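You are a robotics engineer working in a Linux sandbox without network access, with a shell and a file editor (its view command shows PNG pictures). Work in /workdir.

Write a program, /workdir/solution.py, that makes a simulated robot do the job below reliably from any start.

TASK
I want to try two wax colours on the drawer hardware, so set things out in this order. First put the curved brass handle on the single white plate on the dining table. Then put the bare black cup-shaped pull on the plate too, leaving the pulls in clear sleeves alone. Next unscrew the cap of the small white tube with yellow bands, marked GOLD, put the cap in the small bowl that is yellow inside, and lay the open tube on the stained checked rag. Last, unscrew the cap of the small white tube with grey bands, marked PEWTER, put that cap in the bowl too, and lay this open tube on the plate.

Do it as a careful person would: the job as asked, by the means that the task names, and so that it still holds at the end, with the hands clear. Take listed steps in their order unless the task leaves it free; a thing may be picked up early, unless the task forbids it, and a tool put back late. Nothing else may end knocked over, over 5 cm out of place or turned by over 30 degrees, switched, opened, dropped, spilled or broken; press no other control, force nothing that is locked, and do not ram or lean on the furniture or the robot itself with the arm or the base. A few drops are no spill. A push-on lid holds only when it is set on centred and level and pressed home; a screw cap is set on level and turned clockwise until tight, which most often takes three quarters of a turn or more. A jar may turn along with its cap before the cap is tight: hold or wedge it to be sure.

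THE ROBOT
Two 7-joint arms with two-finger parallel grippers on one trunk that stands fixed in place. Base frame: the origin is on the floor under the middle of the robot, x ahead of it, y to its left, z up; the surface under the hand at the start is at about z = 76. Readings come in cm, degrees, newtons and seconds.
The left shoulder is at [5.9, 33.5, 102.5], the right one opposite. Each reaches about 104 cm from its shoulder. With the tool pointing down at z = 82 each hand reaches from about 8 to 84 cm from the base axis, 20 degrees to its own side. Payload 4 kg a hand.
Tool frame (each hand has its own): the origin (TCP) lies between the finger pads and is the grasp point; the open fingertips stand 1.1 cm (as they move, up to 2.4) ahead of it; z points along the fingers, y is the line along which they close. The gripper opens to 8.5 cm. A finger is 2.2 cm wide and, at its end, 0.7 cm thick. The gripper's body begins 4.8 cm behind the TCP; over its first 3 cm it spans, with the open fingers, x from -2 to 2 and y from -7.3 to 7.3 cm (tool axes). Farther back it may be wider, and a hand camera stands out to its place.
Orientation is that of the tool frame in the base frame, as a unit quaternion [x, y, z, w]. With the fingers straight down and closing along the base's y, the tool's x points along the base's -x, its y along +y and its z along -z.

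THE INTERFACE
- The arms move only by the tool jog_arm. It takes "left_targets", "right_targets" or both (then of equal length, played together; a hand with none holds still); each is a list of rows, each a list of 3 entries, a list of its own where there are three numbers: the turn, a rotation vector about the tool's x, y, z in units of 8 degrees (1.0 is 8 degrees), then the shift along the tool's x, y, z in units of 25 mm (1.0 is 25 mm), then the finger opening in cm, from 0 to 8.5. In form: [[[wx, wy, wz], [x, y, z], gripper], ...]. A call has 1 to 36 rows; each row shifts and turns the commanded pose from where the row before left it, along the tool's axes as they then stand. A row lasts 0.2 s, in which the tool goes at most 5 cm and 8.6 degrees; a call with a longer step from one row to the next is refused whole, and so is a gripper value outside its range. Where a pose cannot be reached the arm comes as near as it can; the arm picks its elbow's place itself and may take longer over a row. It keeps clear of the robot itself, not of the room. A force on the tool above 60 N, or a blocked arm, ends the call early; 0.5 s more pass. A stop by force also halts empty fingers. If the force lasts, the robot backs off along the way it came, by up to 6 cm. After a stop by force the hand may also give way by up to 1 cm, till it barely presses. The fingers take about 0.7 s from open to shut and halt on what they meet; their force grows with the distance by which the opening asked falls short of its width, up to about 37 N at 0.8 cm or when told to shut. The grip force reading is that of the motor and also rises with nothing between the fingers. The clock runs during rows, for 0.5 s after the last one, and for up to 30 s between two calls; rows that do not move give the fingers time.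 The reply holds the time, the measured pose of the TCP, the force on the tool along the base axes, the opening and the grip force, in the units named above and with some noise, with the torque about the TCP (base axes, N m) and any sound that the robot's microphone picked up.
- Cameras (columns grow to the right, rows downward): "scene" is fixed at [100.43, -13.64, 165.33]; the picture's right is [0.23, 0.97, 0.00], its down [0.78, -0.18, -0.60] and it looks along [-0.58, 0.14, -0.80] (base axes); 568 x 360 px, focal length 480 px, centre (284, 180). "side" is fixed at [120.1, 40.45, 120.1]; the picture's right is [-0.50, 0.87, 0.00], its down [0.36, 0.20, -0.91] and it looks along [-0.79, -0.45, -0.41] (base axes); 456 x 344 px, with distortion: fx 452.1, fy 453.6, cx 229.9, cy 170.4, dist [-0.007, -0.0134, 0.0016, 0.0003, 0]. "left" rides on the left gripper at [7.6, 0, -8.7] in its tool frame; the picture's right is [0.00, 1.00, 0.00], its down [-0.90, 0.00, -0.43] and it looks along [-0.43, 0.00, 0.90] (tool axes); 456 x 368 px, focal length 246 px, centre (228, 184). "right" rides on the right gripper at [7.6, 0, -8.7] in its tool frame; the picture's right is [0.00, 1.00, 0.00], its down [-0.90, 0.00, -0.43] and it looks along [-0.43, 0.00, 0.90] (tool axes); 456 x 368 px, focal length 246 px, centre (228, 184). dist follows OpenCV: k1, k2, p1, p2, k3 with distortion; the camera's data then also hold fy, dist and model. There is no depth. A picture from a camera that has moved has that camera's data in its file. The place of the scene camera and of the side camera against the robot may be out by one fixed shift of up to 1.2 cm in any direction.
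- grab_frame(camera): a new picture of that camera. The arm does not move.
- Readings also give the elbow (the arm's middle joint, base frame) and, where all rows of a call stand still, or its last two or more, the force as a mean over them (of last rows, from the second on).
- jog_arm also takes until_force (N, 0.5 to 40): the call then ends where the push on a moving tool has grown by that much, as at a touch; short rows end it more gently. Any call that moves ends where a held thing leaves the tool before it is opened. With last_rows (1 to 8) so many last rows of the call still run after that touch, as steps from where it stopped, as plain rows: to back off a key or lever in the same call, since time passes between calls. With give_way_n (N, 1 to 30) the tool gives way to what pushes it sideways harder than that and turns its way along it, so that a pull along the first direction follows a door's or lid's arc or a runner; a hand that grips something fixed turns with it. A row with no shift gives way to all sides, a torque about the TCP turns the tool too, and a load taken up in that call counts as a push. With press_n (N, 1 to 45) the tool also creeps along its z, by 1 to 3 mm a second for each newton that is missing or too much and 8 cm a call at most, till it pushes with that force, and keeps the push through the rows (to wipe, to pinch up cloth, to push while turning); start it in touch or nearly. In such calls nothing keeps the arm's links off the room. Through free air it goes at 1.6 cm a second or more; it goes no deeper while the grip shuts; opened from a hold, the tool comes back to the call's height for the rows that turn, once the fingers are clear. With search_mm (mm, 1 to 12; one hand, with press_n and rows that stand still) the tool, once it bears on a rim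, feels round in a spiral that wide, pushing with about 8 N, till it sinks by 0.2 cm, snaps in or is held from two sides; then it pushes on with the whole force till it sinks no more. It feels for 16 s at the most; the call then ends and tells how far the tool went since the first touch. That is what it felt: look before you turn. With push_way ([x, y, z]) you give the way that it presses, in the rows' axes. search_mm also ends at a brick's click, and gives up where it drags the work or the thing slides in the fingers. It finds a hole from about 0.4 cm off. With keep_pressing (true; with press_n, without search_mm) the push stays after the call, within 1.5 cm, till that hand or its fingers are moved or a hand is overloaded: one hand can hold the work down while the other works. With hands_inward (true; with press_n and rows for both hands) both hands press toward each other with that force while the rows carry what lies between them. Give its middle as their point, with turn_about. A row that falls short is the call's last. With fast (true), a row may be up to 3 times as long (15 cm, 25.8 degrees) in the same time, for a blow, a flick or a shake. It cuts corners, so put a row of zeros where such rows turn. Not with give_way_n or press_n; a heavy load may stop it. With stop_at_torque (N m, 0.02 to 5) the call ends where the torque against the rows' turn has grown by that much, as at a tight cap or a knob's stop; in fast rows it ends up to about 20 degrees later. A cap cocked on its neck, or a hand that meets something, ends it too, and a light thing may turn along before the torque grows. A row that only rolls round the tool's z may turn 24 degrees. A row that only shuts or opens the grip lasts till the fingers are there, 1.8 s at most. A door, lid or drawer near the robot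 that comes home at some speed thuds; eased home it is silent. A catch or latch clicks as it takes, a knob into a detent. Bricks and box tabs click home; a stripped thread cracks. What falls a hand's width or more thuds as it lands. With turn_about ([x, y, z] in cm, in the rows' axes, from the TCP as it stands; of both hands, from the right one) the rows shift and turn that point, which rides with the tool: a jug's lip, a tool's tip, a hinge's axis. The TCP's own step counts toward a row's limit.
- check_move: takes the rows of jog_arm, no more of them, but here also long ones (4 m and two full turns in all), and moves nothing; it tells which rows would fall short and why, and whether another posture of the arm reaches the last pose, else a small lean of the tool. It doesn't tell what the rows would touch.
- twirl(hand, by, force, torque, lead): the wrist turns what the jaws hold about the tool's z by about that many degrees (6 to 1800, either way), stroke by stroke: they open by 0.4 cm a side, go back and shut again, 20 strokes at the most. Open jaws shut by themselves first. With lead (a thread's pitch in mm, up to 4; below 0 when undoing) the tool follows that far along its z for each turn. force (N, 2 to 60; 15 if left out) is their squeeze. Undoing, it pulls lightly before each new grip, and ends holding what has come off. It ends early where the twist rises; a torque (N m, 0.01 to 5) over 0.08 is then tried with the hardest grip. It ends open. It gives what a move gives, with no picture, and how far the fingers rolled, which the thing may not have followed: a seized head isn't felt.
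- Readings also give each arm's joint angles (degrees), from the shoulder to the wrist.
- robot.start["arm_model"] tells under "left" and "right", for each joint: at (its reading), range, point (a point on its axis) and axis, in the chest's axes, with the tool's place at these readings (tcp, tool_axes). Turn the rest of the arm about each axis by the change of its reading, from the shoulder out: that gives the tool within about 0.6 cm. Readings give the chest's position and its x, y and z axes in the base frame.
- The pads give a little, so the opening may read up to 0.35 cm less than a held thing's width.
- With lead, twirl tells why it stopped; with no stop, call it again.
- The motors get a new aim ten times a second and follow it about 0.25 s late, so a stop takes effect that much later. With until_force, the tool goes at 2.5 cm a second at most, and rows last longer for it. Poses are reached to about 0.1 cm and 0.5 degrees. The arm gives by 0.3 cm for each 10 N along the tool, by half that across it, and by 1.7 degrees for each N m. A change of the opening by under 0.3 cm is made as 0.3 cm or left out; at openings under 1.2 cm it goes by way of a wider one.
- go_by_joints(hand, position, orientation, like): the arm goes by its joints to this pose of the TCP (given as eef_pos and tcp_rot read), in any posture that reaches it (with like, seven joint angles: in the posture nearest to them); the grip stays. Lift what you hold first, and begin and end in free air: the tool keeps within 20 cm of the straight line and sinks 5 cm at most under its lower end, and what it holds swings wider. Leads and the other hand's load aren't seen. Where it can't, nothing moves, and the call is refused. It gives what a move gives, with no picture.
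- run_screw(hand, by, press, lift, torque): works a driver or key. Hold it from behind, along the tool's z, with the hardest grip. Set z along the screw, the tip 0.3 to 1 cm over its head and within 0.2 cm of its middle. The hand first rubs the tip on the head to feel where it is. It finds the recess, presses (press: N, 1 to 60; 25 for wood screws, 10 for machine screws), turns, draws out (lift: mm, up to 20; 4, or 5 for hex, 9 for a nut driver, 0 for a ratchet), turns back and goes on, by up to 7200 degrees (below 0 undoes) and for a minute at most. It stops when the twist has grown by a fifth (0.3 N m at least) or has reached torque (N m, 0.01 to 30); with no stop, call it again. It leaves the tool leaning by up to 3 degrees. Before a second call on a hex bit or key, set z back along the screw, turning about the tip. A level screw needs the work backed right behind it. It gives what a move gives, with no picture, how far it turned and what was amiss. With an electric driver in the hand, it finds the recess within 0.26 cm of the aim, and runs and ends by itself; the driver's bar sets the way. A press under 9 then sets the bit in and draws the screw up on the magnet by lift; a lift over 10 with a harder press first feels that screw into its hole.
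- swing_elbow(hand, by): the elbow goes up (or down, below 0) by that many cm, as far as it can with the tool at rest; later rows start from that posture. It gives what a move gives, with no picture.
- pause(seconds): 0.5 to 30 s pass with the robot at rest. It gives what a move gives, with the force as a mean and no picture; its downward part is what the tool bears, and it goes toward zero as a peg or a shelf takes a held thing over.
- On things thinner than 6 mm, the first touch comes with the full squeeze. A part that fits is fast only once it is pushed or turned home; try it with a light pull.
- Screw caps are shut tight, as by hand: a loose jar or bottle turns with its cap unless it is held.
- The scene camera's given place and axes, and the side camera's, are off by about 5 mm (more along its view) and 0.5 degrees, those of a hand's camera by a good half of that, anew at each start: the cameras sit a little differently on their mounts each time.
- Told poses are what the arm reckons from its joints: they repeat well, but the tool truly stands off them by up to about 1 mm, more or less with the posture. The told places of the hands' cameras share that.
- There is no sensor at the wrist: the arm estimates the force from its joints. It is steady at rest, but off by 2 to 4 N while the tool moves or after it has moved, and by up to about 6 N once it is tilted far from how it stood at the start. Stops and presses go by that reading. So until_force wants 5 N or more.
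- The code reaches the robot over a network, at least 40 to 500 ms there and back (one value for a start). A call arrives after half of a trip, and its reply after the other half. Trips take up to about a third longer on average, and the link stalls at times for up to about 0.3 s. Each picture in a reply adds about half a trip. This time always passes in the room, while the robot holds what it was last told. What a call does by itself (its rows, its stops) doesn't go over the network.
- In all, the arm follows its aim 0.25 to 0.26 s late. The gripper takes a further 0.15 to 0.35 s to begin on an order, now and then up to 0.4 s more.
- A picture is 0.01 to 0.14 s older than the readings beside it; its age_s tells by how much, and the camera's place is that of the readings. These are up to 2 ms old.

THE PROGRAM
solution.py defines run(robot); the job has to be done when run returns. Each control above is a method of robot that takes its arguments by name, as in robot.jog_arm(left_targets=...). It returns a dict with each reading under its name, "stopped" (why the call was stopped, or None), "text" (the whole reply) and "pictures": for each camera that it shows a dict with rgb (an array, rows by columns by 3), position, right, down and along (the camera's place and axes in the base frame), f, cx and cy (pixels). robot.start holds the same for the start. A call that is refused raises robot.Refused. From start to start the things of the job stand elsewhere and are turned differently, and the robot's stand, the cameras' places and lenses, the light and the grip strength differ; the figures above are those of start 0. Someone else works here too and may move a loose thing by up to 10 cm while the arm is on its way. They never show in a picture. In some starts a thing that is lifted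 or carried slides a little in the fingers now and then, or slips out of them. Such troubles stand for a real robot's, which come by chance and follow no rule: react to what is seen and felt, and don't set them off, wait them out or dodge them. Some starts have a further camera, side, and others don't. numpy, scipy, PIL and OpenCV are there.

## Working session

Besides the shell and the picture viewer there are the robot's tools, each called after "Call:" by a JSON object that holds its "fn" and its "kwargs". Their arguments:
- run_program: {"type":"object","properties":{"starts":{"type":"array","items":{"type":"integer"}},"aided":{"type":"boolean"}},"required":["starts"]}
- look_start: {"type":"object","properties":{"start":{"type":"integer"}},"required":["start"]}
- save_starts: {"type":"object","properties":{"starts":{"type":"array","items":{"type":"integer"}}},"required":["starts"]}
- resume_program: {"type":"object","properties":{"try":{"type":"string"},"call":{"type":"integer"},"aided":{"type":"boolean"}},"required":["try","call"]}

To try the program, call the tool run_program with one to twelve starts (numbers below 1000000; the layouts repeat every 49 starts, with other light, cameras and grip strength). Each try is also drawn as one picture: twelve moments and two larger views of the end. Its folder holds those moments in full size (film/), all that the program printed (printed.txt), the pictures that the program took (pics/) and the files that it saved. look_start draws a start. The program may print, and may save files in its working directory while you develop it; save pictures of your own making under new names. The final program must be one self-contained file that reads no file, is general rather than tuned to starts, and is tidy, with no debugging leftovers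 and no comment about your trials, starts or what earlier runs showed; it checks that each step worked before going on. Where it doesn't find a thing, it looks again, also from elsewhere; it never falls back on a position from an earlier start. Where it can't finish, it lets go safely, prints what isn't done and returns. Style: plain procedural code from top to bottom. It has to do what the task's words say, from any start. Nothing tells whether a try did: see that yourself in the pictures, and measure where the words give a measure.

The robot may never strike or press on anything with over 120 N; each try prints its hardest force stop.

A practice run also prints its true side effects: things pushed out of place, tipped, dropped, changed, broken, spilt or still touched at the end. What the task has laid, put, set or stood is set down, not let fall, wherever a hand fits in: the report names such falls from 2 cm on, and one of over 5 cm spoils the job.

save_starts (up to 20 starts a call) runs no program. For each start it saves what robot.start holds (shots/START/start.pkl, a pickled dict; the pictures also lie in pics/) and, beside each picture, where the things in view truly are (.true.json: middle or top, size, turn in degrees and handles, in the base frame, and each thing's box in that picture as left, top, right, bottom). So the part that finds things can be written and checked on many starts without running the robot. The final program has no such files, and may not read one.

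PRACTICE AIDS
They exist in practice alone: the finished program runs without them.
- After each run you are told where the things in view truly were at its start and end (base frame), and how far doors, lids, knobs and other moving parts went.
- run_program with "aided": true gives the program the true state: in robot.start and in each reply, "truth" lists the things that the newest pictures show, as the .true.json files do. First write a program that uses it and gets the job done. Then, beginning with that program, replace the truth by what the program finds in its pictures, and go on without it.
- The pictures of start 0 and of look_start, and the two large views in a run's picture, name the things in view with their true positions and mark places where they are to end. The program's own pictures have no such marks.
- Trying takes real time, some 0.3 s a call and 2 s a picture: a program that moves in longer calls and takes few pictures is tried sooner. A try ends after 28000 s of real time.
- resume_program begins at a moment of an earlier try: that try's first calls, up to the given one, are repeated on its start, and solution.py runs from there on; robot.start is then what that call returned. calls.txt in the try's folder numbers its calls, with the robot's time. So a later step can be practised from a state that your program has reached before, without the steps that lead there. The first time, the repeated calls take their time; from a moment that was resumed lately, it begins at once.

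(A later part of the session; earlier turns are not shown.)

```bash
cd /workdir; mkdir -p dev view; cat > dev/util.py <<'E'
import pickle, json, numpy as np, cv2, glob, os
def load(s): return pickle.load(open(f'/workdir/shots/{s}/start.pkl','rb'))
def truth(s,cam='scene'): return json.load(open(f'/workdir/shots/{s}/pics/000_{cam}.true.json'))['things']
def T(s,name,cam='scene'): return [t for t in truth(s,cam) if t['name']==name]
def montage(ims,cols,path,labels=None):
    h=max(i.shape[0] for i in ims); w=max(i.shape[1] for i in ims)
    rows=(len(ims)+cols-1)//cols
    M=np.zeros((rows*h,cols*w,3),np.uint8)
    for k,i in enumerate(ims):
        if i.ndim==2: i=np.dstack([i]*3)
        i=np.ascontiguousarray(i).copy()
        if labels: cv2.putText(i,str(labels[k]),(3,14),0,0.5,(255,255,0),1)
        M[k//cols*h:k//cols*h+i.shape[0],k%cols*w:k%cols*w+i.shape[1]]=i
    cv2.imwrite(path,M[...,::-1])
E
cd dev; python3 -c "
from util import *
import scipy; print(cv2.__version__, scipy.__version__, np.__version__)
for k in range(0,39,12):
    ss=list(range(k,min(k+12,39)))
    montage([load(s)['pictures']['scene']['rgb'] for s in ss],3,f'../view/scene{k}.png',ss)
for s in range(39):
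    d=load(s)
    print(s,list(d['pictures']),d['pictures']['scene']['position'],d['pictures']['scene']['f'],d['pictures']['scene']['rgb'].shape,d['pictures']['left']['f'],d['pictures']['left']['rgb'].shape,d['left_eef_pos'],d['right_eef_pos'],d['chest position'])
for n in ['curved brass handle','cup pull','tea plate','small bowl','checked rag','gold wax tube','pewter wax tube']:
    print(n)
    for s in range(39):
        for t in T(s,n): print(' ',s,t['centre'],t.get('size'),t.get('yaw'),t.get('tilt'),t.get('foot_top_z',t.get('top_z')),t.get('box'))
"
```

```text
4.12.0 1.16.1 2.3.5
0 ['scene', 'right', 'left', 'side'] [100.43 -13.64 165.33] 479.6 (360, 568, 3) 245.6 (368, 456, 3) [48.87, 23.64, 101.37] [51.44, -17.71, 103.22] [0.01, 0.01, 102.47]
1 ['scene', 'right', 'left', 'side'] [115.52 -56.82 146.24] 466.8 (360, 568, 3) 245.6 (368, 456, 3) [52.78, 24.0, 99.79] [42.89, -16.53, 107.13] [0.0, -0.01, 102.49]
2 ['scene', 'right', 'left', 'side'] [ 77.   -85.44 159.92] 398.9 (360, 568, 3) 245.6 (368, 456, 3) [49.71, 21.93, 100.61] [49.64, -22.24, 98.0] [0.01, -0.01, 102.51]
3 ['scene', 'right', 'left', 'side'] [101.79  23.32 158.9 ] 356.6 (360, 568, 3) 245.6 (368, 456, 3) [46.42, 28.28, 106.02] [51.45, -17.53, 99.09] [-0.01, 0.01, 102.48]
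4 ['scene', 'right', 'left', 'side'] [ 73.62 -84.66 139.83] 408.8 (360, 568, 3) 245.6 (368, 456, 3) [50.57, 35.34, 102.57] [44.27, -12.41, 106.19] [0.01, -0.01, 102.47]
5 ['scene', 'right', 'left', 'side'] [ 90.29  36.37 157.25] 342.7 (360, 568, 3) 245.6 (368, 456, 3) [46.21, 28.65, 105.14] [43.46, -14.96, 105.8] [-0.0, 0.01, 102.49]
6 ['scene', 'right', 'left', 'side'] [110.16  14.07 151.17] 376.4 (360, 568, 3) 245.6 (368, 456, 3) [46.7, 27.87, 102.12] [50.46, -20.08, 102.42] [0.0, 0.01, 102.48]
7 ['scene', 'right', 'left', 'side'] [ 96.94 -32.64 152.84] 494.5 (360, 568, 3) 245.6 (368, 456, 3) [51.13, 27.88, 101.28] [49.53, -22.37, 100.39] [-0.0, 0.01, 102.48]
8 ['scene', 'right', 'left', 'side'] [ 62.49 -89.   143.36] 389.1 (360, 568, 3) 245.6 (368, 456, 3) [49.84, 21.73, 106.1] [53.04, -11.73, 101.13] [-0.0, -0.01, 102.48]
9 ['scene', 'right', 'left', 'side'] [ 97.79 -21.71 167.84] 455.8 (360, 568, 3) 245.6 (368, 456, 3) [50.65, 19.48, 100.38] [44.01, -13.57, 106.41] [0.0, -0.01, 102.49]
10 ['scene', 'right', 'left', 'side'] [112.69  40.96 132.75] 413.4 (360, 568, 3) 245.6 (368, 456, 3) [47.55, 33.65, 99.79] [52.17, -15.09, 96.96] [0.01, 0.0, 102.49]
11 ['scene', 'right', 'left', 'side'] [104.88   0.81 166.28] 385.9 (360, 568, 3) 245.6 (368, 456, 3) [48.88, 23.76, 98.29] [53.05, -11.6, 101.22] [-0.0, -0.01, 102.48]
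12 ['scene', 'right', 'left', 'side'] [109.93 -17.12 162.57] 466.2 (360, 568, 3) 245.6 (368, 456, 3) [47.71, 26.04, 101.87] [43.84, -13.8, 107.19] [-0.0, 0.02, 102.48]
13 ['scene', 'right', 'left', 'side'] [ 81.96 -86.86 145.69] 471.8 (360, 568, 3) 245.6 (368, 456, 3) [50.2, 20.84, 100.38] [42.52, -17.55, 106.86] [0.01, -0.0, 102.48]
14 ['scene', 'right', 'left', 'side'] [118.46 -34.29 145.09] 494.5 (360, 568, 3) 245.6 (368, 456, 3) [50.92, 18.95, 104.14] [51.44, -17.5, 98.94] [-0.01, 0.0, 102.49]
15 ['scene', 'right', 'left', 'side'] [ 74.26 -73.99 150.73] 494.5 (360, 568, 3) 245.6 (368, 456, 3) [44.38, 12.08, 104.05] [50.2, -20.92, 105.41] [0.0, -0.01, 102.49]
16 ['scene', 'right', 'left', 'side'] [109.16 -41.05 155.05] 486.8 (360, 568, 3) 245.6 (368, 456, 3) [49.99, 21.36, 97.63] [49.91, -21.54, 98.77] [0.02, -0.01, 102.47]
17 ['scene', 'right', 'left', 'side'] [113.22   1.82 149.69] 405.0 (360, 568, 3) 245.6 (368, 456, 3) [45.83, 29.31, 106.37] [50.25, -20.64, 101.79] [-0.02, -0.0, 102.49]
18 ['scene', 'right', 'left', 'side'] [100.93  17.44 161.07] 361.8 (360, 568, 3) 245.6 (368, 456, 3) [47.38, 26.68, 105.99] [51.12, -18.58, 97.03] [-0.01, -0.02, 102.48]
19 ['scene', 'right', 'left', 'side'] [109.91  25.17 140.57] 381.7 (360, 568, 3) 245.6 (368, 456, 3) [54.05, 31.82, 98.73] [52.33, -14.69, 97.32] [-0.02, 0.0, 102.48]
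20 ['scene', 'right', 'left', 'side'] [112.89 -62.57 156.3 ] 489.5 (360, 568, 3) 245.6 (368, 456, 3) [50.66, 19.73, 98.15] [52.05, -15.44, 103.36] [-0.02, 0.0, 102.48]
21 ['scene', 'right', 'left', 'side'] [116.22  -8.34 141.99] 462.1 (360, 568, 3) 245.6 (368, 456, 3) [50.0, 21.42, 102.38] [43.7, -14.27, 105.26] [0.0, 0.01, 102.48]
22 ['scene', 'right', 'left', 'side'] [155.47 -17.21 151.53] 494.5 (360, 568, 3) 245.6 (368, 456, 3) [44.94, 9.67, 107.34] [53.96, -34.55, 98.78] [-0.0, 0.0, 102.49]
23 ['scene', 'right', 'left', 'side'] [ 78.94 -66.5  170.35] 384.3 (360, 568, 3) 245.6 (368, 456, 3) [42.72, 17.04, 105.92] [50.38, -20.39, 105.1] [0.02, -0.0, 102.47]
24 ['scene', 'right', 'left', 'side'] [104.46 -27.54 153.  ] 471.4 (360, 568, 3) 245.6 (368, 456, 3) [46.54, 28.01, 106.86] [53.28, -10.67, 100.25] [-0.0, 0.0, 102.49]
25 ['scene', 'right', 'left', 'side'] [ 93.97   8.92 167.58] 346.6 (360, 568, 3) 245.6 (368, 456, 3) [53.36, 32.91, 97.03] [42.59, -17.34, 106.41] [0.0, -0.0, 102.48]
26 ['scene', 'right', 'left', 'side'] [ 94.36   6.05 165.32] 342.7 (360, 568, 3) 245.6 (368, 456, 3) [44.73, 10.77, 106.21] [53.19, -33.21, 100.59] [-0.0, 0.0, 102.47]
27 ['scene', 'right', 'left', 'side'] [ 88.98  24.96 165.95] 343.8 (360, 568, 3) 245.6 (368, 456, 3) [43.94, 13.41, 106.23] [52.9, -33.61, 98.65] [-0.0, -0.01, 102.47]
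28 ['scene', 'right', 'left', 'side'] [ 77.2  -57.58 167.94] 459.3 (360, 568, 3) 245.6 (368, 456, 3) [50.72, 19.54, 102.25] [49.77, -21.92, 99.57] [-0.02, 0.01, 102.47]
29 ['scene', 'right', 'left', 'side'] [ 95.65  44.47 147.51] 347.7 (360, 568, 3) 245.6 (368, 456, 3) [52.04, 32.83, 102.04] [50.2, -20.77, 98.29] [0.01, 0.0, 102.48]
30 ['scene', 'right', 'left', 'side'] [106.17  20.58 156.44] 356.0 (360, 568, 3) 245.6 (368, 456, 3) [42.04, 18.61, 106.54] [50.3, -20.62, 100.65] [0.01, 0.02, 102.5]
31 ['scene', 'right', 'left', 'side'] [ 60.72 -77.44 154.08] 427.8 (360, 568, 3) 245.6 (368, 456, 3) [50.62, 19.89, 105.24] [42.12, -18.49, 107.1] [-0.0, 0.02, 102.47]
32 ['scene', 'right', 'left', 'side'] [105.72  41.33 139.54] 392.3 (360, 568, 3) 245.6 (368, 456, 3) [49.36, 22.55, 104.4] [48.38, -24.83, 104.84] [0.0, -0.02, 102.49]
33 ['scene', 'right', 'left', 'side'] [107.1  -13.56 167.38] 462.3 (360, 568, 3) 245.6 (368, 456, 3) [50.06, 21.1, 104.4] [49.24, -23.04, 104.96] [-0.0, 0.0, 102.47]
34 ['scene', 'right', 'left', 'side'] [117.02  -6.7  151.98] 427.6 (360, 568, 3) 245.6 (368, 456, 3) [44.3, 12.52, 106.58] [48.01, -25.39, 104.14] [-0.0, 0.0, 102.5]
35 ['scene', 'right', 'left', 'side'] [100.61  32.7  145.75] 362.1 (360, 568, 3) 245.6 (368, 456, 3) [49.64, 22.07, 97.46] [47.24, -26.83, 105.9] [-0.0, 0.04, 102.49]
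36 ['scene', 'right', 'left', 'side'] [104.27   6.86 161.41] 380.0 (360, 568, 3) 245.6 (368, 456, 3) [55.04, 28.73, 98.32] [51.56, -17.19, 100.88] [0.01, 0.03, 102.49]
37 ['scene', 'right', 'left', 'side'] [119.1    0.6  155.36] 418.1 (360, 568, 3) 245.6 (368, 456, 3) [41.22, 20.42, 107.66] [50.22, -20.84, 105.54] [-0.01, 0.0, 102.47]
38 ['scene', 'right', 'left', 'side'] [118.86 -22.52 154.25] 423.4 (360, 568, 3) 245.6 (368, 456, 3) [50.33, 20.43, 102.52] [49.42, -22.59, 99.98] [0.02, 0.01, 102.46]
curved brass handle
  0 [64.0, 10.8, 76.5] [11.1, 4.3, 1.4] -166.0 0 [75.8, 77.2] [342, 252, 382, 300]
  1 [68.9, 6.0, 76.5] [11.1, 4.3, 1.4] -39.0 0 [75.8, 77.2] [411, 209, 433, 246]
  2 [63.5, 23.2, 76.5] [11.1, 4.3, 1.4] 171.0 0 [75.8, 77.2] [382, 112, 415, 129]
  3 [60.1, 6.2, 76.5] [11.1, 4.3, 1.4] -20.0 0 [75.8, 77.2] [283, 215, 319, 246]
  4 [67.6, 12.6, 76.5] [11.1, 4.3, 1.4] -163.0 0 [75.8, 77.2] [359, 163, 399, 174]
  5 [66.6, 8.2, 76.5] [11.1, 4.3, 1.4] -25.0 0 [75.8, 77.2] [228, 239, 271, 265]
  6 [56.4, 8.5, 76.5] [11.1, 4.3, 1.4] -104.0 0 [75.8, 77.2] [303, 220, 348, 247]
  7 [60.1, 6.2, 76.5] [11.1, 4.3, 1.4] -20.0 0 [75.8, 77.2] [315, 243, 348, 294]
  8 [59.4, 18.2, 76.5] [11.1, 4.3, 1.4] -84.0 0 [75.8, 77.2] [360, 134, 373, 154]
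  9 [60.1, 26.1, 76.5] [11.1, 4.3, 1.4] -62.0 0 [75.8, 77.2] [431, 227, 470, 263]
  10 [63.5, 31.7, 76.5] [11.1, 4.3, 1.4] 31.0 0 [75.8, 77.2] [345, 274, 377, 327]
  11 [52.0, 12.5, 76.5] [11.1, 4.3, 1.4] -107.0 0 [75.8, 77.2] [338, 208, 378, 231]
  12 [50.2, 10.7, 76.5] [11.1, 4.3, 1.4] 3.0 0 [75.8, 77.2] [340, 209, 368, 248]
  13 [57.1, 7.2, 76.5] [11.1, 4.3, 1.4] -158.0 0 [75.8, 77.2] [328, 157, 371, 169]
  14 [69.4, 5.8, 76.5] [11.1, 4.3, 1.4] -91.0 0 [75.8, 77.2] [363, 265, 422, 294]
  15 [51.4, -1.1, 76.5] [11.1, 4.3, 1.4] -71.0 0 [75.8, 77.2] [310, 182, 330, 218]
  16 [63.8, 7.0, 76.5] [11.1, 4.3, 1.4] -1.0 0 [75.8, 77.2] [371, 265, 413, 308]
  17 [61.4, 9.3, 76.5] [11.1, 4.3, 1.4] -38.0 0 [75.8, 77.2] [307, 236, 346, 273]
  18 [57.2, 15.5, 76.5] [11.1, 4.3, 1.4] 98.0 0 [75.8, 77.2] [305, 225, 348, 244]
  19 [60.6, 15.5, 76.5] [11.1, 4.3, 1.4] -22.0 0 [75.8, 77.2] [288, 232, 327, 269]
  20 [69.5, 6.7, 76.5] [11.1, 4.3, 1.4] 176.0 0 [75.8, 77.2] [390, 220, 432, 254]
  21 [52.8, 5.7, 76.5] [11.1, 4.3, 1.4] -164.0 0 [75.8, 77.2] [292, 219, 328, 258]
  22 [77.5, -14.4, 76.5] [11.1, 4.3, 1.4] 89.0 0 [75.8, 77.2] [233, 275, 285, 293]
  23 [63.2, 11.2, 76.5] [11.1, 4.3, 1.4] 179.0 0 [75.8, 77.2] [345, 131, 379, 150]
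  24 [72.9, 3.2, 76.5] [11.1, 4.3, 1.4] 94.0 0 [75.8, 77.2] [327, 289, 382, 330]
  25 [57.1, 23.6, 76.5] [11.1, 4.3, 1.4] 103.0 0 [75.8, 77.2] [356, 242, 397, 258]
  26 [74.1, -7.7, 76.5] [11.1, 4.3, 1.4] -83.0 0 [75.8, 77.2] [230, 270, 272, 288]
  27 [68.7, 1.9, 76.5] [11.1, 4.3, 1.4] 164.0 0 [75.8, 77.2] [252, 233, 290, 262]
  28 [75.7, -1.9, 76.5] [11.1, 4.3, 1.4] 8.0 0 [75.8, 77.2] [383, 221, 433, 249]
  29 [73.3, -2.1, 76.5] [11.1, 4.3, 1.4] -93.0 0 [75.8, 77.2] [184, 216, 218, 248]
  30 [84.5, -6.5, 76.5] [11.1, 4.3, 1.4] -93.0 0 [75.8, 77.2] [199, 271, 243, 303]
  31 [69.4, 9.5, 76.5] [11.1, 4.3, 1.4] 179.0 0 [75.8, 77.2] [339, 132, 379, 146]
  32 [75.8, -7.7, 76.5] [11.1, 4.3, 1.4] 90.0 0 [75.8, 77.2] [162, 233, 205, 267]
  33 [69.5, 14.6, 76.5] [11.1, 4.3, 1.4] 164.0 0 [75.8, 77.2] [391, 242, 412, 291]
  34 [73.5, -10.5, 76.5] [11.1, 4.3, 1.4] 97.0 0 [75.8, 77.2] [245, 295, 303, 318]
  35 [59.4, 7.2, 76.5] [11.1, 4.3, 1.4] 98.0 0 [75.8, 77.2] [237, 236, 284, 261]
  36 [74.0, -1.5, 76.5] [11.1, 4.3, 1.4] 73.0 0 [75.8, 77.2] [255, 269, 300, 302]
  37 [52.0, 3.2, 76.5] [11.1, 4.3, 1.4] -93.0 0 [75.8, 77.2] [316, 208, 360, 225]
  38 [74.8, -1.6, 76.5] [11.1, 4.3, 1.4] -138.0 0 [75.8, 77.2] [332, 278, 382, 316]
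cup pull
  0 [66.3, 30.0, 77.1] [9.6, 4.0, 2.3] 103.0 0 [76.0, 78.3] [434, 258, 476, 287]
  1 [64.7, 22.1, 77.1] [9.6, 4.0, 2.3] -86.0 0 [76.0, 78.3] [439, 178, 472, 201]
  2 [68.5, 9.5, 77.1] [9.6, 4.0, 2.3] -98.0 0 [76.0, 78.3] [388, 141, 409, 162]
  3 [61.3, 25.1, 77.1] [9.6, 4.0, 2.3] 121.0 0 [76.0, 78.3] [353, 263, 394, 280]
  4 [64.2, 30.2, 77.1] [9.6, 4.0, 2.3] 66.0 0 [76.0, 78.3] [369, 131, 391, 146]
  5 [64.4, 28.5, 77.1] [9.6, 4.0, 2.3] -66.0 0 [76.0, 78.3] [304, 285, 345, 309]
  6 [55.0, 25.7, 77.1] [9.6, 4.0, 2.3] 94.0 0 [76.0, 78.3] [376, 241, 420, 260]
  7 [66.3, 26.8, 77.1] [9.6, 4.0, 2.3] 77.0 0 [76.0, 78.3] [418, 230, 464, 254]
  8 [60.6, 29.3, 77.1] [9.6, 4.0, 2.3] -1.0 0 [76.0, 78.3] [359, 123, 388, 134]
  9 [60.3, 8.5, 77.1] [9.6, 4.0, 2.3] -159.0 0 [76.0, 78.3] [365, 245, 401, 282]
  10 [72.3, 21.1, 77.1] [9.6, 4.0, 2.3] -171.0 0 [76.0, 78.3] [271, 295, 304, 344]
  11 [64.3, 15.5, 77.1] [9.6, 4.0, 2.3] -22.0 0 [76.0, 78.3] [351, 248, 376, 281]
  12 [59.5, 21.8, 77.1] [9.6, 4.0, 2.3] 32.0 0 [76.0, 78.3] [395, 242, 434, 274]
  13 [76.3, -7.2, 77.1] [9.6, 4.0, 2.3] 158.0 0 [76.0, 78.3] [398, 204, 439, 232]
  14 [68.5, 21.0, 77.1] [9.6, 4.0, 2.3] 78.0 0 [76.0, 78.3] [442, 250, 493, 270]
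  15 [57.9, 13.5, 77.1] [9.6, 4.0, 2.3] 172.0 0 [76.0, 78.3] [351, 154, 390, 177]
  16 [64.3, 21.6, 77.1] [9.6, 4.0, 2.3] 139.0 0 [76.0, 78.3] [443, 245, 466, 280]
  17 [61.4, 28.6, 77.1] [9.6, 4.0, 2.3] 3.0 0 [76.0, 78.3] [407, 244, 432, 282]
  18 [73.6, 3.4, 77.1] [9.6, 4.0, 2.3] 83.0 0 [76.0, 78.3] [241, 269, 279, 294]
  19 [56.7, 26.8, 77.1] [9.6, 4.0, 2.3] -95.0 0 [76.0, 78.3] [347, 234, 392, 260]
  20 [70.7, 15.8, 77.1] [9.6, 4.0, 2.3] -9.0 0 [76.0, 78.3] [417, 214, 451, 242]
  21 [63.3, 17.8, 77.1] [9.6, 4.0, 2.3] -158.0 0 [76.0, 78.3] [365, 253, 408, 292]
  22 [65.8, 6.7, 77.1] [9.6, 4.0, 2.3] 155.0 0 [76.0, 78.3] [337, 230, 359, 257]
  23 [63.4, 19.9, 77.1] [9.6, 4.0, 2.3] 127.0 0 [76.0, 78.3] [364, 113, 381, 136]
  24 [57.0, 28.1, 77.1] [9.6, 4.0, 2.3] -107.0 0 [76.0, 78.3] [381, 183, 425, 205]
  25 [64.3, 9.9, 77.1] [9.6, 4.0, 2.3] -51.0 0 [76.0, 78.3] [301, 248, 335, 270]
  26 [56.8, 18.9, 77.1] [9.6, 4.0, 2.3] 107.0 0 [76.0, 78.3] [345, 235, 380, 250]
  27 [55.8, 5.2, 77.1] [9.6, 4.0, 2.3] 176.0 0 [76.0, 78.3] [298, 208, 325, 235]
  28 [62.8, 12.2, 77.1] [9.6, 4.0, 2.3] 2.0 0 [76.0, 78.3] [364, 155, 401, 178]
  29 [59.6, 25.0, 77.1] [9.6, 4.0, 2.3] -65.0 0 [76.0, 78.3] [302, 249, 342, 273]
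  30 [68.8, 18.5, 77.1] [9.6, 4.0, 2.3] 60.0 0 [76.0, 78.3] [327, 263, 359, 299]
  31 [81.7, 3.1, 77.1] [9.6, 4.0, 2.3] 35.0 0 [76.0, 78.3] [393, 154, 426, 173]
  32 [52.2, 9.2, 77.1] [9.6, 4.0, 2.3] -158.0 0 [76.0, 78.3] [311, 207, 334, 239]
  33 [66.9, 24.7, 77.1] [9.6, 4.0, 2.3] -1.0 0 [76.0, 78.3] [429, 231, 454, 272]
  34 [59.0, 13.1, 77.1] [9.6, 4.0, 2.3] 57.0 0 [76.0, 78.3] [361, 240, 404, 266]
  35 [56.5, 24.2, 77.1] [9.6, 4.0, 2.3] -70.0 0 [76.0, 78.3] [315, 253, 358, 276]
  36 [64.7, 12.4, 77.1] [9.6, 4.0, 2.3] 78.0 0 [76.0, 78.3] [325, 251, 364, 275]
  37 [78.4, 5.2, 77.1] [9.6, 4.0, 2.3] -88.0 0 [76.0, 78.3] [317, 305, 364, 331]
  38 [58.4, 8.3, 77.1] [9.6, 4.0, 2.3] -140.0 0 [76.0, 78.3] [359, 217, 397, 244]
tea plate
  0 [43.5, 8.6, 77.0] [17.0, 17.0, 2.0] 6.0 0 [76.0, 78.0] [281, 165, 357, 228]
  1 [41.9, -6.0, 77.0] [17.0, 17.0, 2.0] 180.0 0 [76.0, 78.0] [271, 158, 342, 201]
  2 [30.0, -8.4, 77.0] [17.0, 17.0, 2.0] 89.0 0 [76.0, 78.0] [232, 130, 288, 168]
  3 [38.1, 0.4, 77.0] [17.0, 17.0, 2.0] -179.0 0 [76.0, 78.0] [291, 142, 350, 187]
  4 [43.9, 7.0, 77.0] [17.0, 17.0, 2.0] 153.0 0 [76.0, 78.0] [262, 145, 323, 178]
  5 [38.5, -0.2, 77.0] [17.0, 17.0, 2.0] -89.0 0 [76.0, 78.0] [265, 145, 323, 191]
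  6 [31.9, 4.0, 77.0] [17.0, 17.0, 2.0] 91.0 0 [76.0, 78.0] [294, 140, 356, 182]
  7 [40.0, 3.0, 77.0] [17.0, 17.0, 2.0] -90.0 0 [76.0, 78.0] [218, 172, 302, 235]
  8 [42.9, 2.7, 77.0] [17.0, 17.0, 2.0] 173.0 0 [76.0, 78.0] [276, 144, 334, 177]
  9 [35.7, 2.4, 77.0] [17.0, 17.0, 2.0] -172.0 0 [76.0, 78.0] [285, 151, 355, 208]
  10 [43.3, 8.5, 77.0] [17.0, 17.0, 2.0] -84.0 0 [76.0, 78.0] [252, 175, 327, 220]
  11 [33.5, 7.6, 77.0] [17.0, 17.0, 2.0] -7.0 0 [76.0, 78.0] [312, 140, 371, 186]
  12 [30.6, 0.7, 77.0] [17.0, 17.0, 2.0] -175.0 0 [76.0, 78.0] [262, 145, 330, 194]
  13 [34.8, 2.4, 77.0] [17.0, 17.0, 2.0] -99.0 0 [76.0, 78.0] [229, 132, 295, 169]
  14 [42.3, -1.4, 77.0] [17.0, 17.0, 2.0] -180.0 0 [76.0, 78.0] [261, 173, 341, 224]
  15 [30.1, -10.6, 77.0] [17.0, 17.0, 2.0] -101.0 0 [76.0, 78.0] [171, 171, 251, 227]
  16 [33.6, 3.9, 77.0] [17.0, 17.0, 2.0] 1.0 0 [76.0, 78.0] [273, 173, 344, 220]
  17 [33.0, 1.3, 77.0] [17.0, 17.0, 2.0] -4.0 0 [76.0, 78.0] [265, 143, 330, 186]
  18 [37.2, 7.6, 77.0] [17.0, 17.0, 2.0] -173.0 0 [76.0, 78.0] [288, 141, 347, 188]
  19 [33.9, 2.0, 77.0] [17.0, 17.0, 2.0] 27.0 0 [76.0, 78.0] [254, 143, 317, 183]
  20 [39.6, 3.5, 77.0] [17.0, 17.0, 2.0] 9.0 0 [76.0, 78.0] [278, 154, 344, 196]
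  21 [33.5, 1.9, 77.0] [17.0, 17.0, 2.0] 106.0 0 [76.0, 78.0] [237, 157, 312, 203]
  22 [39.5, -4.7, 77.0] [17.0, 17.0, 2.0] 178.0 0 [76.0, 78.0] [256, 164, 317, 197]
  23 [30.5, -3.1, 77.0] [17.0, 17.0, 2.0] 86.0 0 [76.0, 78.0] [219, 112, 273, 154]
  24 [37.7, 8.0, 77.0] [17.0, 17.0, 2.0] 15.0 0 [76.0, 78.0] [244, 142, 319, 196]
  25 [31.9, 2.9, 77.0] [17.0, 17.0, 2.0] 103.0 0 [76.0, 78.0] [294, 133, 349, 179]
  26 [31.1, -3.7, 77.0] [17.0, 17.0, 2.0] 166.0 0 [76.0, 78.0] [274, 128, 328, 172]
  27 [35.4, -5.3, 77.0] [17.0, 17.0, 2.0] -166.0 0 [76.0, 78.0] [296, 127, 352, 173]
  28 [30.3, -15.8, 77.0] [17.0, 17.0, 2.0] -9.0 0 [76.0, 78.0] [172, 152, 245, 212]
  29 [40.0, 8.0, 77.0] [17.0, 17.0, 2.0] -90.0 0 [76.0, 78.0] [284, 157, 346, 201]
  30 [35.3, -4.6, 77.0] [17.0, 17.0, 2.0] -4.0 0 [76.0, 78.0] [283, 128, 340, 169]
  31 [45.0, 8.0, 77.0] [17.0, 17.0, 2.0] -90.0 0 [76.0, 78.0] [237, 112, 300, 154]
  32 [31.9, 1.5, 77.0] [17.0, 17.0, 2.0] 92.0 0 [76.0, 78.0] [308, 142, 374, 181]
  33 [50.1, 0.3, 77.0] [17.0, 17.0, 2.0] 178.0 0 [76.0, 78.0] [285, 160, 359, 222]
  34 [31.8, 2.2, 77.0] [17.0, 17.0, 2.0] -15.0 0 [76.0, 78.0] [298, 142, 363, 185]
  35 [30.6, -7.1, 77.0] [17.0, 17.0, 2.0] -1.0 0 [76.0, 78.0] [240, 133, 299, 172]
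  36 [37.7, 1.2, 77.0] [17.0, 17.0, 2.0] 1.0 0 [76.0, 78.0] [291, 138, 352, 186]
  37 [30.3, 1.1, 77.0] [17.0, 17.0, 2.0] -173.0 0 [76.0, 78.0] [304, 137, 365, 177]
  38 [31.6, 1.5, 77.0] [17.0, 17.0, 2.0] 171.0 0 [76.0, 78.0] [291, 139, 353, 179]
small bowl
  0 [40.1, -39.2, 78.3] [12.0, 11.7, 4.6] -133.0 0 [76.0, 80.6] [63, 195, 123, 247]
  1 [44.3, -55.0, 78.3] [12.0, 11.7, 4.6] 37.0 0 [76.0, 80.6] [67, 236, 133, 289]
  2 [30.6, -58.1, 78.3] [12.0, 11.7, 4.6] -52.0 0 [76.0, 80.6] [127, 254, 182, 305]
  3 [42.3, -58.6, 78.3] [12.0, 11.7, 4.6] 112.0 0 [76.0, 80.6] [133, 88, 171, 117]
  4 [34.2, -44.0, 78.3] [12.0, 11.7, 4.6] -135.0 0 [76.0, 80.6] [122, 254, 189, 311]
  5 [36.0, -42.1, 78.3] [12.0, 11.7, 4.6] -129.0 0 [76.0, 80.6] [183, 84, 219, 113]
  6 [33.4, -42.8, 78.3] [12.0, 11.7, 4.6] -103.0 0 [76.0, 80.6] [146, 114, 188, 146]
  7 [30.9, -28.7, 78.3] [12.0, 11.7, 4.6] 5.0 0 [76.0, 80.6] [52, 211, 121, 265]
  8 [27.7, -50.5, 78.3] [12.0, 11.7, 4.6] 175.0 0 [76.0, 80.6] [132, 263, 197, 319]
  9 [41.2, -49.0, 78.3] [12.0, 11.7, 4.6] -105.0 0 [76.0, 80.6] [68, 212, 126, 263]
  10 [30.3, -20.4, 78.3] [12.0, 11.7, 4.6] 22.0 0 [76.0, 80.6] [191, 126, 235, 157]
  11 [28.3, -43.4, 78.3] [12.0, 11.7, 4.6] -104.0 0 [76.0, 80.6] [155, 111, 195, 144]
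  12 [34.9, -44.2, 78.3] [12.0, 11.7, 4.6] -88.0 0 [76.0, 80.6] [80, 179, 134, 224]
  13 [35.2, -47.7, 78.3] [12.0, 11.7, 4.6] 70.0 0 [76.0, 80.6] [101, 257, 171, 316]
  14 [45.6, -43.8, 78.3] [12.0, 11.7, 4.6] -85.0 0 [76.0, 80.6] [56, 226, 125, 280]
  15 [27.9, -34.5, 78.3] [12.0, 11.7, 4.6] -174.0 0 [76.0, 80.6] [97, 242, 166, 301]
  16 [31.9, -45.7, 78.3] [12.0, 11.7, 4.6] 146.0 0 [76.0, 80.6] [59, 232, 121, 283]
  17 [39.7, -39.7, 78.3] [12.0, 11.7, 4.6] 97.0 0 [76.0, 80.6] [108, 151, 158, 189]
  18 [38.6, -31.2, 78.3] [12.0, 11.7, 4.6] -76.0 0 [76.0, 80.6] [171, 120, 211, 150]
  19 [32.3, -19.1, 78.3] [12.0, 11.7, 4.6] 74.0 0 [76.0, 80.6] [192, 126, 236, 158]
  20 [39.4, -57.0, 78.3] [12.0, 11.7, 4.6] -97.0 0 [76.0, 80.6] [39, 256, 104, 309]
  21 [28.7, -21.4, 78.3] [12.0, 11.7, 4.6] -18.0 0 [76.0, 80.6] [142, 150, 196, 190]
  22 [29.1, -37.8, 78.3] [12.0, 11.7, 4.6] -2.0 0 [76.0, 80.6] [146, 148, 189, 178]
  23 [39.3, -55.5, 78.3] [12.0, 11.7, 4.6] 179.0 0 [76.0, 80.6] [133, 263, 185, 313]
  24 [30.6, -28.2, 78.3] [12.0, 11.7, 4.6] -57.0 0 [76.0, 80.6] [77, 173, 138, 223]
  25 [37.0, -46.5, 78.3] [12.0, 11.7, 4.6] -162.0 0 [76.0, 80.6] [147, 114, 185, 147]
  26 [29.9, -41.0, 78.3] [12.0, 11.7, 4.6] 137.0 0 [76.0, 80.6] [171, 105, 208, 137]
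  27 [44.9, -43.6, 78.3] [12.0, 11.7, 4.6] -71.0 0 [76.0, 80.6] [194, 86, 232, 117]
  28 [30.5, -43.1, 78.3] [12.0, 11.7, 4.6] -29.0 0 [76.0, 80.6] [93, 240, 154, 297]
  29 [31.7, -13.5, 78.3] [12.0, 11.7, 4.6] 171.0 0 [76.0, 80.6] [258, 112, 297, 142]
  30 [33.8, -54.7, 78.3] [12.0, 11.7, 4.6] -82.0 0 [76.0, 80.6] [158, 80, 194, 108]
  31 [40.0, -38.3, 78.3] [12.0, 11.7, 4.6] 157.0 0 [76.0, 80.6] [174, 250, 237, 308]
  32 [31.6, -55.5, 78.3] [12.0, 11.7, 4.6] 40.0 0 [76.0, 80.6] [175, 78, 212, 104]
  33 [41.0, -49.2, 78.3] [12.0, 11.7, 4.6] 106.0 0 [76.0, 80.6] [78, 145, 131, 191]
  34 [37.5, -42.2, 78.3] [12.0, 11.7, 4.6] -150.0 0 [76.0, 80.6] [131, 149, 179, 187]
  35 [29.4, -38.6, 78.3] [12.0, 11.7, 4.6] 100.0 0 [76.0, 80.6] [164, 101, 203, 130]
  36 [40.9, -48.1, 78.3] [12.0, 11.7, 4.6] -9.0 0 [76.0, 80.6] [130, 115, 172, 150]
  37 [29.4, -50.9, 78.3] [12.0, 11.7, 4.6] 111.0 0 [76.0, 80.6] [134, 118, 176, 150]
  38 [32.3, -50.2, 78.3] [12.0, 11.7, 4.6] -19.0 0 [76.0, 80.6] [101, 156, 149, 194]
checked rag
  0 [42.9, 28.0, 76.3] None None None 77.2 [368, 152, 429, 223]
  1 [47.9, 18.0, 76.3] None None None 77.2 [372, 142, 419, 194]
  2 [42.9, 23.0, 76.3] None None None 77.2 [322, 88, 365, 129]
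  3 [42.9, 23.0, 76.3] None None None 77.2 [345, 187, 427, 236]
  4 [47.9, 28.0, 76.3] None None None 77.2 [300, 117, 357, 152]
  5 [42.9, 23.0, 76.3] None None None 77.2 [306, 201, 391, 244]
  6 [42.9, 23.0, 76.3] None None None 77.2 [348, 184, 427, 238]
  7 [42.9, 23.0, 76.3] None None None 77.2 [317, 147, 368, 220]
  8 [42.9, 23.0, 76.3] None None None 77.2 [295, 114, 350, 148]
  9 [42.9, 23.0, 76.3] None None None 77.2 [381, 161, 438, 230]
  10 [42.9, 28.0, 76.3] None None None 77.2 [319, 202, 421, 250]
  11 [42.9, 28.0, 76.3] None None None 77.2 [378, 177, 445, 233]
  12 [42.9, 28.0, 76.3] None None None 77.2 [386, 169, 445, 231]
  13 [42.9, 23.0, 76.3] None None None 77.2 [293, 104, 353, 146]
  14 [47.9, 18.0, 76.3] None None None 77.2 [366, 174, 419, 236]
  15 [42.9, 17.9, 76.4] None None None 77.4 [283, 118, 352, 174]
  16 [42.9, 23.0, 76.3] None None None 77.2 [371, 175, 416, 235]
  17 [42.9, 23.0, 76.3] None None None 77.2 [346, 176, 418, 232]
  18 [42.9, 28.0, 76.3] None None None 77.2 [345, 177, 419, 231]
  19 [42.9, 23.0, 76.3] None None None 77.2 [314, 182, 399, 233]
  20 [47.9, 23.0, 76.3] None None None 77.2 [362, 144, 410, 197]
  21 [42.9, 23.0, 76.3] None None None 77.2 [339, 178, 409, 237]
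  22 [42.9, 18.0, 76.3] None None None 77.2 [339, 171, 397, 210]
  23 [42.9, 23.0, 76.3] None None None 77.2 [296, 75, 343, 124]
  24 [42.9, 28.0, 76.3] None None None 77.3 [344, 132, 390, 197]
  25 [42.9, 23.0, 76.3] None None None 77.2 [344, 180, 413, 234]
  26 [42.9, 18.0, 76.3] None None None 77.2 [329, 174, 396, 228]
  27 [47.9, 18.0, 76.3] None None None 77.2 [318, 203, 401, 248]
  28 [42.9, 18.0, 76.3] None None None 77.2 [298, 87, 357, 153]
  29 [42.9, 28.0, 76.3] None None None 77.2 [321, 205, 412, 246]
  30 [47.9, 18.0, 76.3] None None None 77.2 [327, 186, 409, 236]
  31 [47.9, 28.0, 76.3] None None None 77.2 [262, 74, 323, 116]
  32 [42.9, 23.0, 76.3] None None None 77.2 [341, 204, 445, 247]
  33 [47.9, 23.0, 76.3] None None None 77.2 [380, 151, 446, 219]
  34 [42.9, 23.0, 76.3] None None None 77.2 [381, 177, 450, 232]
  35 [42.9, 18.0, 76.3] None None None 77.2 [285, 193, 374, 241]
  36 [42.9, 23.0, 76.3] None None None 77.2 [359, 171, 433, 227]
  37 [42.9, 28.0, 76.3] None None None 77.2 [399, 180, 471, 234]
  38 [42.9, 23.0, 76.3] None None None 77.2 [382, 161, 437, 213]
gold wax tube
  0 [46.6, -8.6, 76.7] [2.8, 1.9, 7.8] 110.0 83 [75.1, 78.3] [231, 211, 256, 236]
  1 [51.6, -18.6, 76.7] [2.8, 1.9, 7.8] 110.0 83 [75.1, 78.3] [265, 215, 296, 231]
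  2 [46.6, -13.6, 76.7] [2.8, 1.9, 7.8] 110.0 83 [75.1, 78.3] [289, 176, 314, 183]
  3 [46.6, -13.6, 76.7] [2.8, 1.9, 7.8] 110.0 83 [75.1, 78.3] [259, 157, 271, 175]
  4 [51.6, -8.6, 76.7] [2.8, 1.9, 7.8] 110.0 83 [75.1, 78.3] [286, 197, 315, 207]
  5 [46.6, -13.6, 76.7] [2.8, 1.9, 7.8] 110.0 83 [75.1, 78.3] [236, 153, 252, 171]
  6 [46.6, -13.6, 76.7] [2.8, 1.9, 7.8] 110.0 83 [75.1, 78.3] [242, 177, 253, 195]
  7 [46.6, -13.6, 76.7] [2.8, 1.9, 7.8] 110.0 83 [75.1, 78.3] [182, 253, 218, 276]
  8 [46.6, -13.6, 76.7] [2.8, 1.9, 7.8] 110.0 83 [75.1, 78.3] [289, 194, 317, 205]
  9 [46.6, -13.6, 76.7] [2.8, 1.9, 7.8] 110.0 83 [75.1, 78.3] [250, 218, 275, 243]
  10 [46.6, -8.6, 76.7] [2.8, 1.9, 7.8] 110.0 83 [75.1, 78.3] [211, 180, 227, 197]
  11 [46.6, -8.6, 76.7] [2.8, 1.9, 7.8] 110.0 83 [75.1, 78.3] [272, 184, 285, 204]
  12 [46.6, -8.6, 76.7] [2.8, 1.9, 7.8] 110.0 83 [75.1, 78.3] [256, 214, 280, 237]
  13 [46.6, -13.6, 76.7] [2.8, 1.9, 7.8] 110.0 83 [75.1, 78.3] [259, 196, 290, 206]
  14 [51.6, -18.6, 76.7] [2.8, 1.9, 7.8] 110.0 83 [75.1, 78.3] [218, 238, 248, 261]
  15 [46.6, -18.6, 76.7] [2.8, 1.9, 7.8] 110.0 83 [75.1, 78.3] [245, 244, 282, 257]
  16 [46.6, -13.6, 76.7] [2.8, 1.9, 7.8] 110.0 83 [75.1, 78.3] [247, 249, 278, 270]
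  17 [46.6, -13.6, 76.7] [2.8, 1.9, 7.8] 110.0 83 [75.1, 78.3] [225, 191, 240, 211]
  18 [46.6, -8.6, 76.7] [2.8, 1.9, 7.8] 110.0 83 [75.1, 78.3] [249, 167, 259, 185]
  19 [46.6, -13.6, 76.7] [2.8, 1.9, 7.8] 110.0 83 [75.1, 78.3] [207, 175, 219, 192]
  20 [51.6, -13.6, 76.7] [2.8, 1.9, 7.8] 110.0 83 [75.1, 78.3] [269, 224, 299, 239]
  21 [46.6, -13.6, 76.7] [2.8, 1.9, 7.8] 110.0 83 [75.1, 78.3] [193, 217, 216, 238]
  22 [46.6, -18.6, 76.7] [2.8, 1.9, 7.8] 110.0 83 [75.1, 78.3] [226, 194, 244, 208]
  23 [46.6, -13.6, 76.7] [2.8, 1.9, 7.8] 110.0 83 [75.1, 78.3] [260, 175, 285, 183]
  24 [46.6, -8.6, 76.7] [2.8, 1.9, 7.8] 110.0 83 [75.1, 78.3] [212, 214, 242, 235]
  25 [46.6, -13.6, 76.7] [2.8, 1.9, 7.8] 110.0 83 [75.1, 78.3] [251, 174, 261, 193]
  26 [46.6, -18.6, 76.7] [2.8, 1.9, 7.8] 110.0 83 [75.1, 78.3] [236, 172, 245, 190]
  27 [51.6, -18.6, 76.7] [2.8, 1.9, 7.8] 110.0 83 [75.1, 78.3] [250, 150, 265, 170]
  28 [46.6, -18.6, 76.7] [2.8, 1.9, 7.8] 110.0 83 [75.1, 78.3] [241, 217, 273, 230]
  29 [46.6, -8.6, 76.7] [2.8, 1.9, 7.8] 110.0 83 [75.1, 78.3] [249, 156, 265, 172]
  30 [51.6, -18.6, 76.7] [2.8, 1.9, 7.8] 110.0 83 [75.1, 78.3] [239, 161, 251, 179]
  31 [51.6, -8.6, 76.7] [2.8, 1.9, 7.8] 110.0 83 [75.1, 78.3] [268, 176, 298, 191]
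  32 [46.6, -13.6, 76.7] [2.8, 1.9, 7.8] 110.0 83 [75.1, 78.3] [253, 158, 270, 175]
  33 [51.6, -13.6, 76.7] [2.8, 1.9, 7.8] 110.0 83 [75.1, 78.3] [250, 188, 271, 213]
  34 [46.6, -13.6, 76.7] [2.8, 1.9, 7.8] 110.0 83 [75.1, 78.3] [256, 193, 274, 212]
  35 [46.6, -18.6, 76.7] [2.8, 1.9, 7.8] 110.0 83 [75.1, 78.3] [198, 165, 213, 183]
  36 [46.6, -13.6, 76.7] [2.8, 1.9, 7.8] 110.0 83 [75.1, 78.3] [256, 167, 266, 186]
  37 [46.6, -8.6, 76.7] [2.8, 1.9, 7.8] 110.0 83 [75.1, 78.3] [283, 187, 298, 206]
  38 [46.6, -13.6, 76.7] [2.8, 1.9, 7.8] 110.0 83 [75.1, 78.3] [263, 196, 284, 215]
pewter wax tube
  0 [45.3, -19.0, 76.7] [2.8, 1.9, 7.8] 120.0 83 [75.1, 78.3] [180, 216, 208, 240]
  1 [50.3, -29.0, 76.7] [2.8, 1.9, 7.8] 120.0 83 [75.1, 78.3] [219, 231, 251, 246]
  2 [45.3, -24.0, 76.7] [2.8, 1.9, 7.8] 120.0 83 [75.1, 78.3] [269, 198, 295, 209]
  3 [45.3, -24.0, 76.7] [2.8, 1.9, 7.8] 120.0 83 [75.1, 78.3] [233, 143, 242, 158]
  4 [50.3, -19.0, 76.7] [2.8, 1.9, 7.8] 120.0 83 [75.1, 78.3] [265, 221, 296, 235]
  5 [45.3, -24.0, 76.7] [2.8, 1.9, 7.8] 120.0 83 [75.1, 78.3] [216, 136, 228, 151]
  6 [45.3, -24.0, 76.7] [2.8, 1.9, 7.8] 120.0 83 [75.1, 78.3] [206, 167, 217, 183]
  7 [45.3, -24.0, 76.7] [2.8, 1.9, 7.8] 120.0 83 [75.1, 78.3] [125, 276, 163, 298]
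  8 [45.3, -24.0, 76.7] [2.8, 1.9, 7.8] 120.0 83 [75.1, 78.3] [272, 219, 302, 234]
  9 [45.3, -24.0, 76.7] [2.8, 1.9, 7.8] 120.0 83 [75.1, 78.3] [202, 224, 229, 247]
  10 [45.3, -19.0, 76.7] [2.8, 1.9, 7.8] 120.0 83 [75.1, 78.3] [180, 169, 193, 182]
  11 [45.3, -19.0, 76.7] [2.8, 1.9, 7.8] 120.0 83 [75.1, 78.3] [235, 176, 250, 195]
  12 [45.3, -19.0, 76.7] [2.8, 1.9, 7.8] 120.0 83 [75.1, 78.3] [209, 217, 234, 238]
  13 [45.3, -24.0, 76.7] [2.8, 1.9, 7.8] 120.0 83 [75.1, 78.3] [232, 222, 265, 236]
  14 [50.3, -29.0, 76.7] [2.8, 1.9, 7.8] 120.0 83 [75.1, 78.3] [161, 249, 194, 270]
  15 [45.3, -29.0, 76.7] [2.8, 1.9, 7.8] 120.0 83 [75.1, 78.3] [213, 281, 252, 299]
  16 [45.3, -24.0, 76.7] [2.8, 1.9, 7.8] 120.0 83 [75.1, 78.3] [197, 263, 230, 282]
  17 [45.3, -24.0, 76.7] [2.8, 1.9, 7.8] 120.0 83 [75.1, 78.3] [183, 186, 200, 205]
  18 [45.3, -19.0, 76.7] [2.8, 1.9, 7.8] 120.0 83 [75.1, 78.3] [215, 155, 226, 172]
  19 [45.3, -24.0, 76.7] [2.8, 1.9, 7.8] 120.0 83 [75.1, 78.3] [172, 166, 183, 181]
  20 [50.3, -24.0, 76.7] [2.8, 1.9, 7.8] 120.0 83 [75.1, 78.3] [226, 242, 258, 256]
  21 [45.3, -24.0, 76.7] [2.8, 1.9, 7.8] 120.0 83 [75.1, 78.3] [140, 218, 165, 239]
  22 [45.3, -29.0, 76.7] [2.8, 1.9, 7.8] 120.0 83 [75.1, 78.3] [186, 193, 205, 207]
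  23 [45.3, -24.0, 76.7] [2.8, 1.9, 7.8] 120.0 83 [75.1, 78.3] [238, 200, 263, 210]
  24 [45.3, -19.0, 76.7] [2.8, 1.9, 7.8] 120.0 83 [75.1, 78.3] [159, 229, 192, 249]
  25 [45.3, -24.0, 76.7] [2.8, 1.9, 7.8] 120.0 83 [75.1, 78.3] [219, 162, 230, 181]
  26 [45.3, -29.0, 76.7] [2.8, 1.9, 7.8] 120.0 83 [75.1, 78.3] [203, 162, 215, 179]
  27 [50.3, -29.0, 76.7] [2.8, 1.9, 7.8] 120.0 83 [75.1, 78.3] [230, 130, 242, 147]
  28 [45.3, -29.0, 76.7] [2.8, 1.9, 7.8] 120.0 83 [75.1, 78.3] [208, 252, 240, 264]
  29 [45.3, -19.0, 76.7] [2.8, 1.9, 7.8] 120.0 83 [75.1, 78.3] [229, 139, 242, 153]
  30 [50.3, -29.0, 76.7] [2.8, 1.9, 7.8] 120.0 83 [75.1, 78.3] [212, 148, 222, 163]
  31 [50.3, -19.0, 76.7] [2.8, 1.9, 7.8] 120.0 83 [75.1, 78.3] [256, 207, 287, 226]
  32 [45.3, -24.0, 76.7] [2.8, 1.9, 7.8] 120.0 83 [75.1, 78.3] [229, 143, 243, 157]
  33 [50.3, -24.0, 76.7] [2.8, 1.9, 7.8] 120.0 83 [75.1, 78.3] [203, 188, 226, 211]
  34 [45.3, -24.0, 76.7] [2.8, 1.9, 7.8] 120.0 83 [75.1, 78.3] [213, 189, 232, 208]
  35 [45.3, -29.0, 76.7] [2.8, 1.9, 7.8] 120.0 83 [75.1, 78.3] [172, 152, 185, 167]
  36 [45.3, -24.0, 76.7] [2.8, 1.9, 7.8] 120.0 83 [75.1, 78.3] [220, 157, 233, 175]
  37 [45.3, -19.0, 76.7] [2.8, 1.9, 7.8] 120.0 83 [75.1, 78.3] [243, 180, 260, 198]
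  38 [45.3, -24.0, 76.7] [2.8, 1.9, 7.8] 120.0 83 [75.1, 78.3] [219, 197, 242, 216]
```

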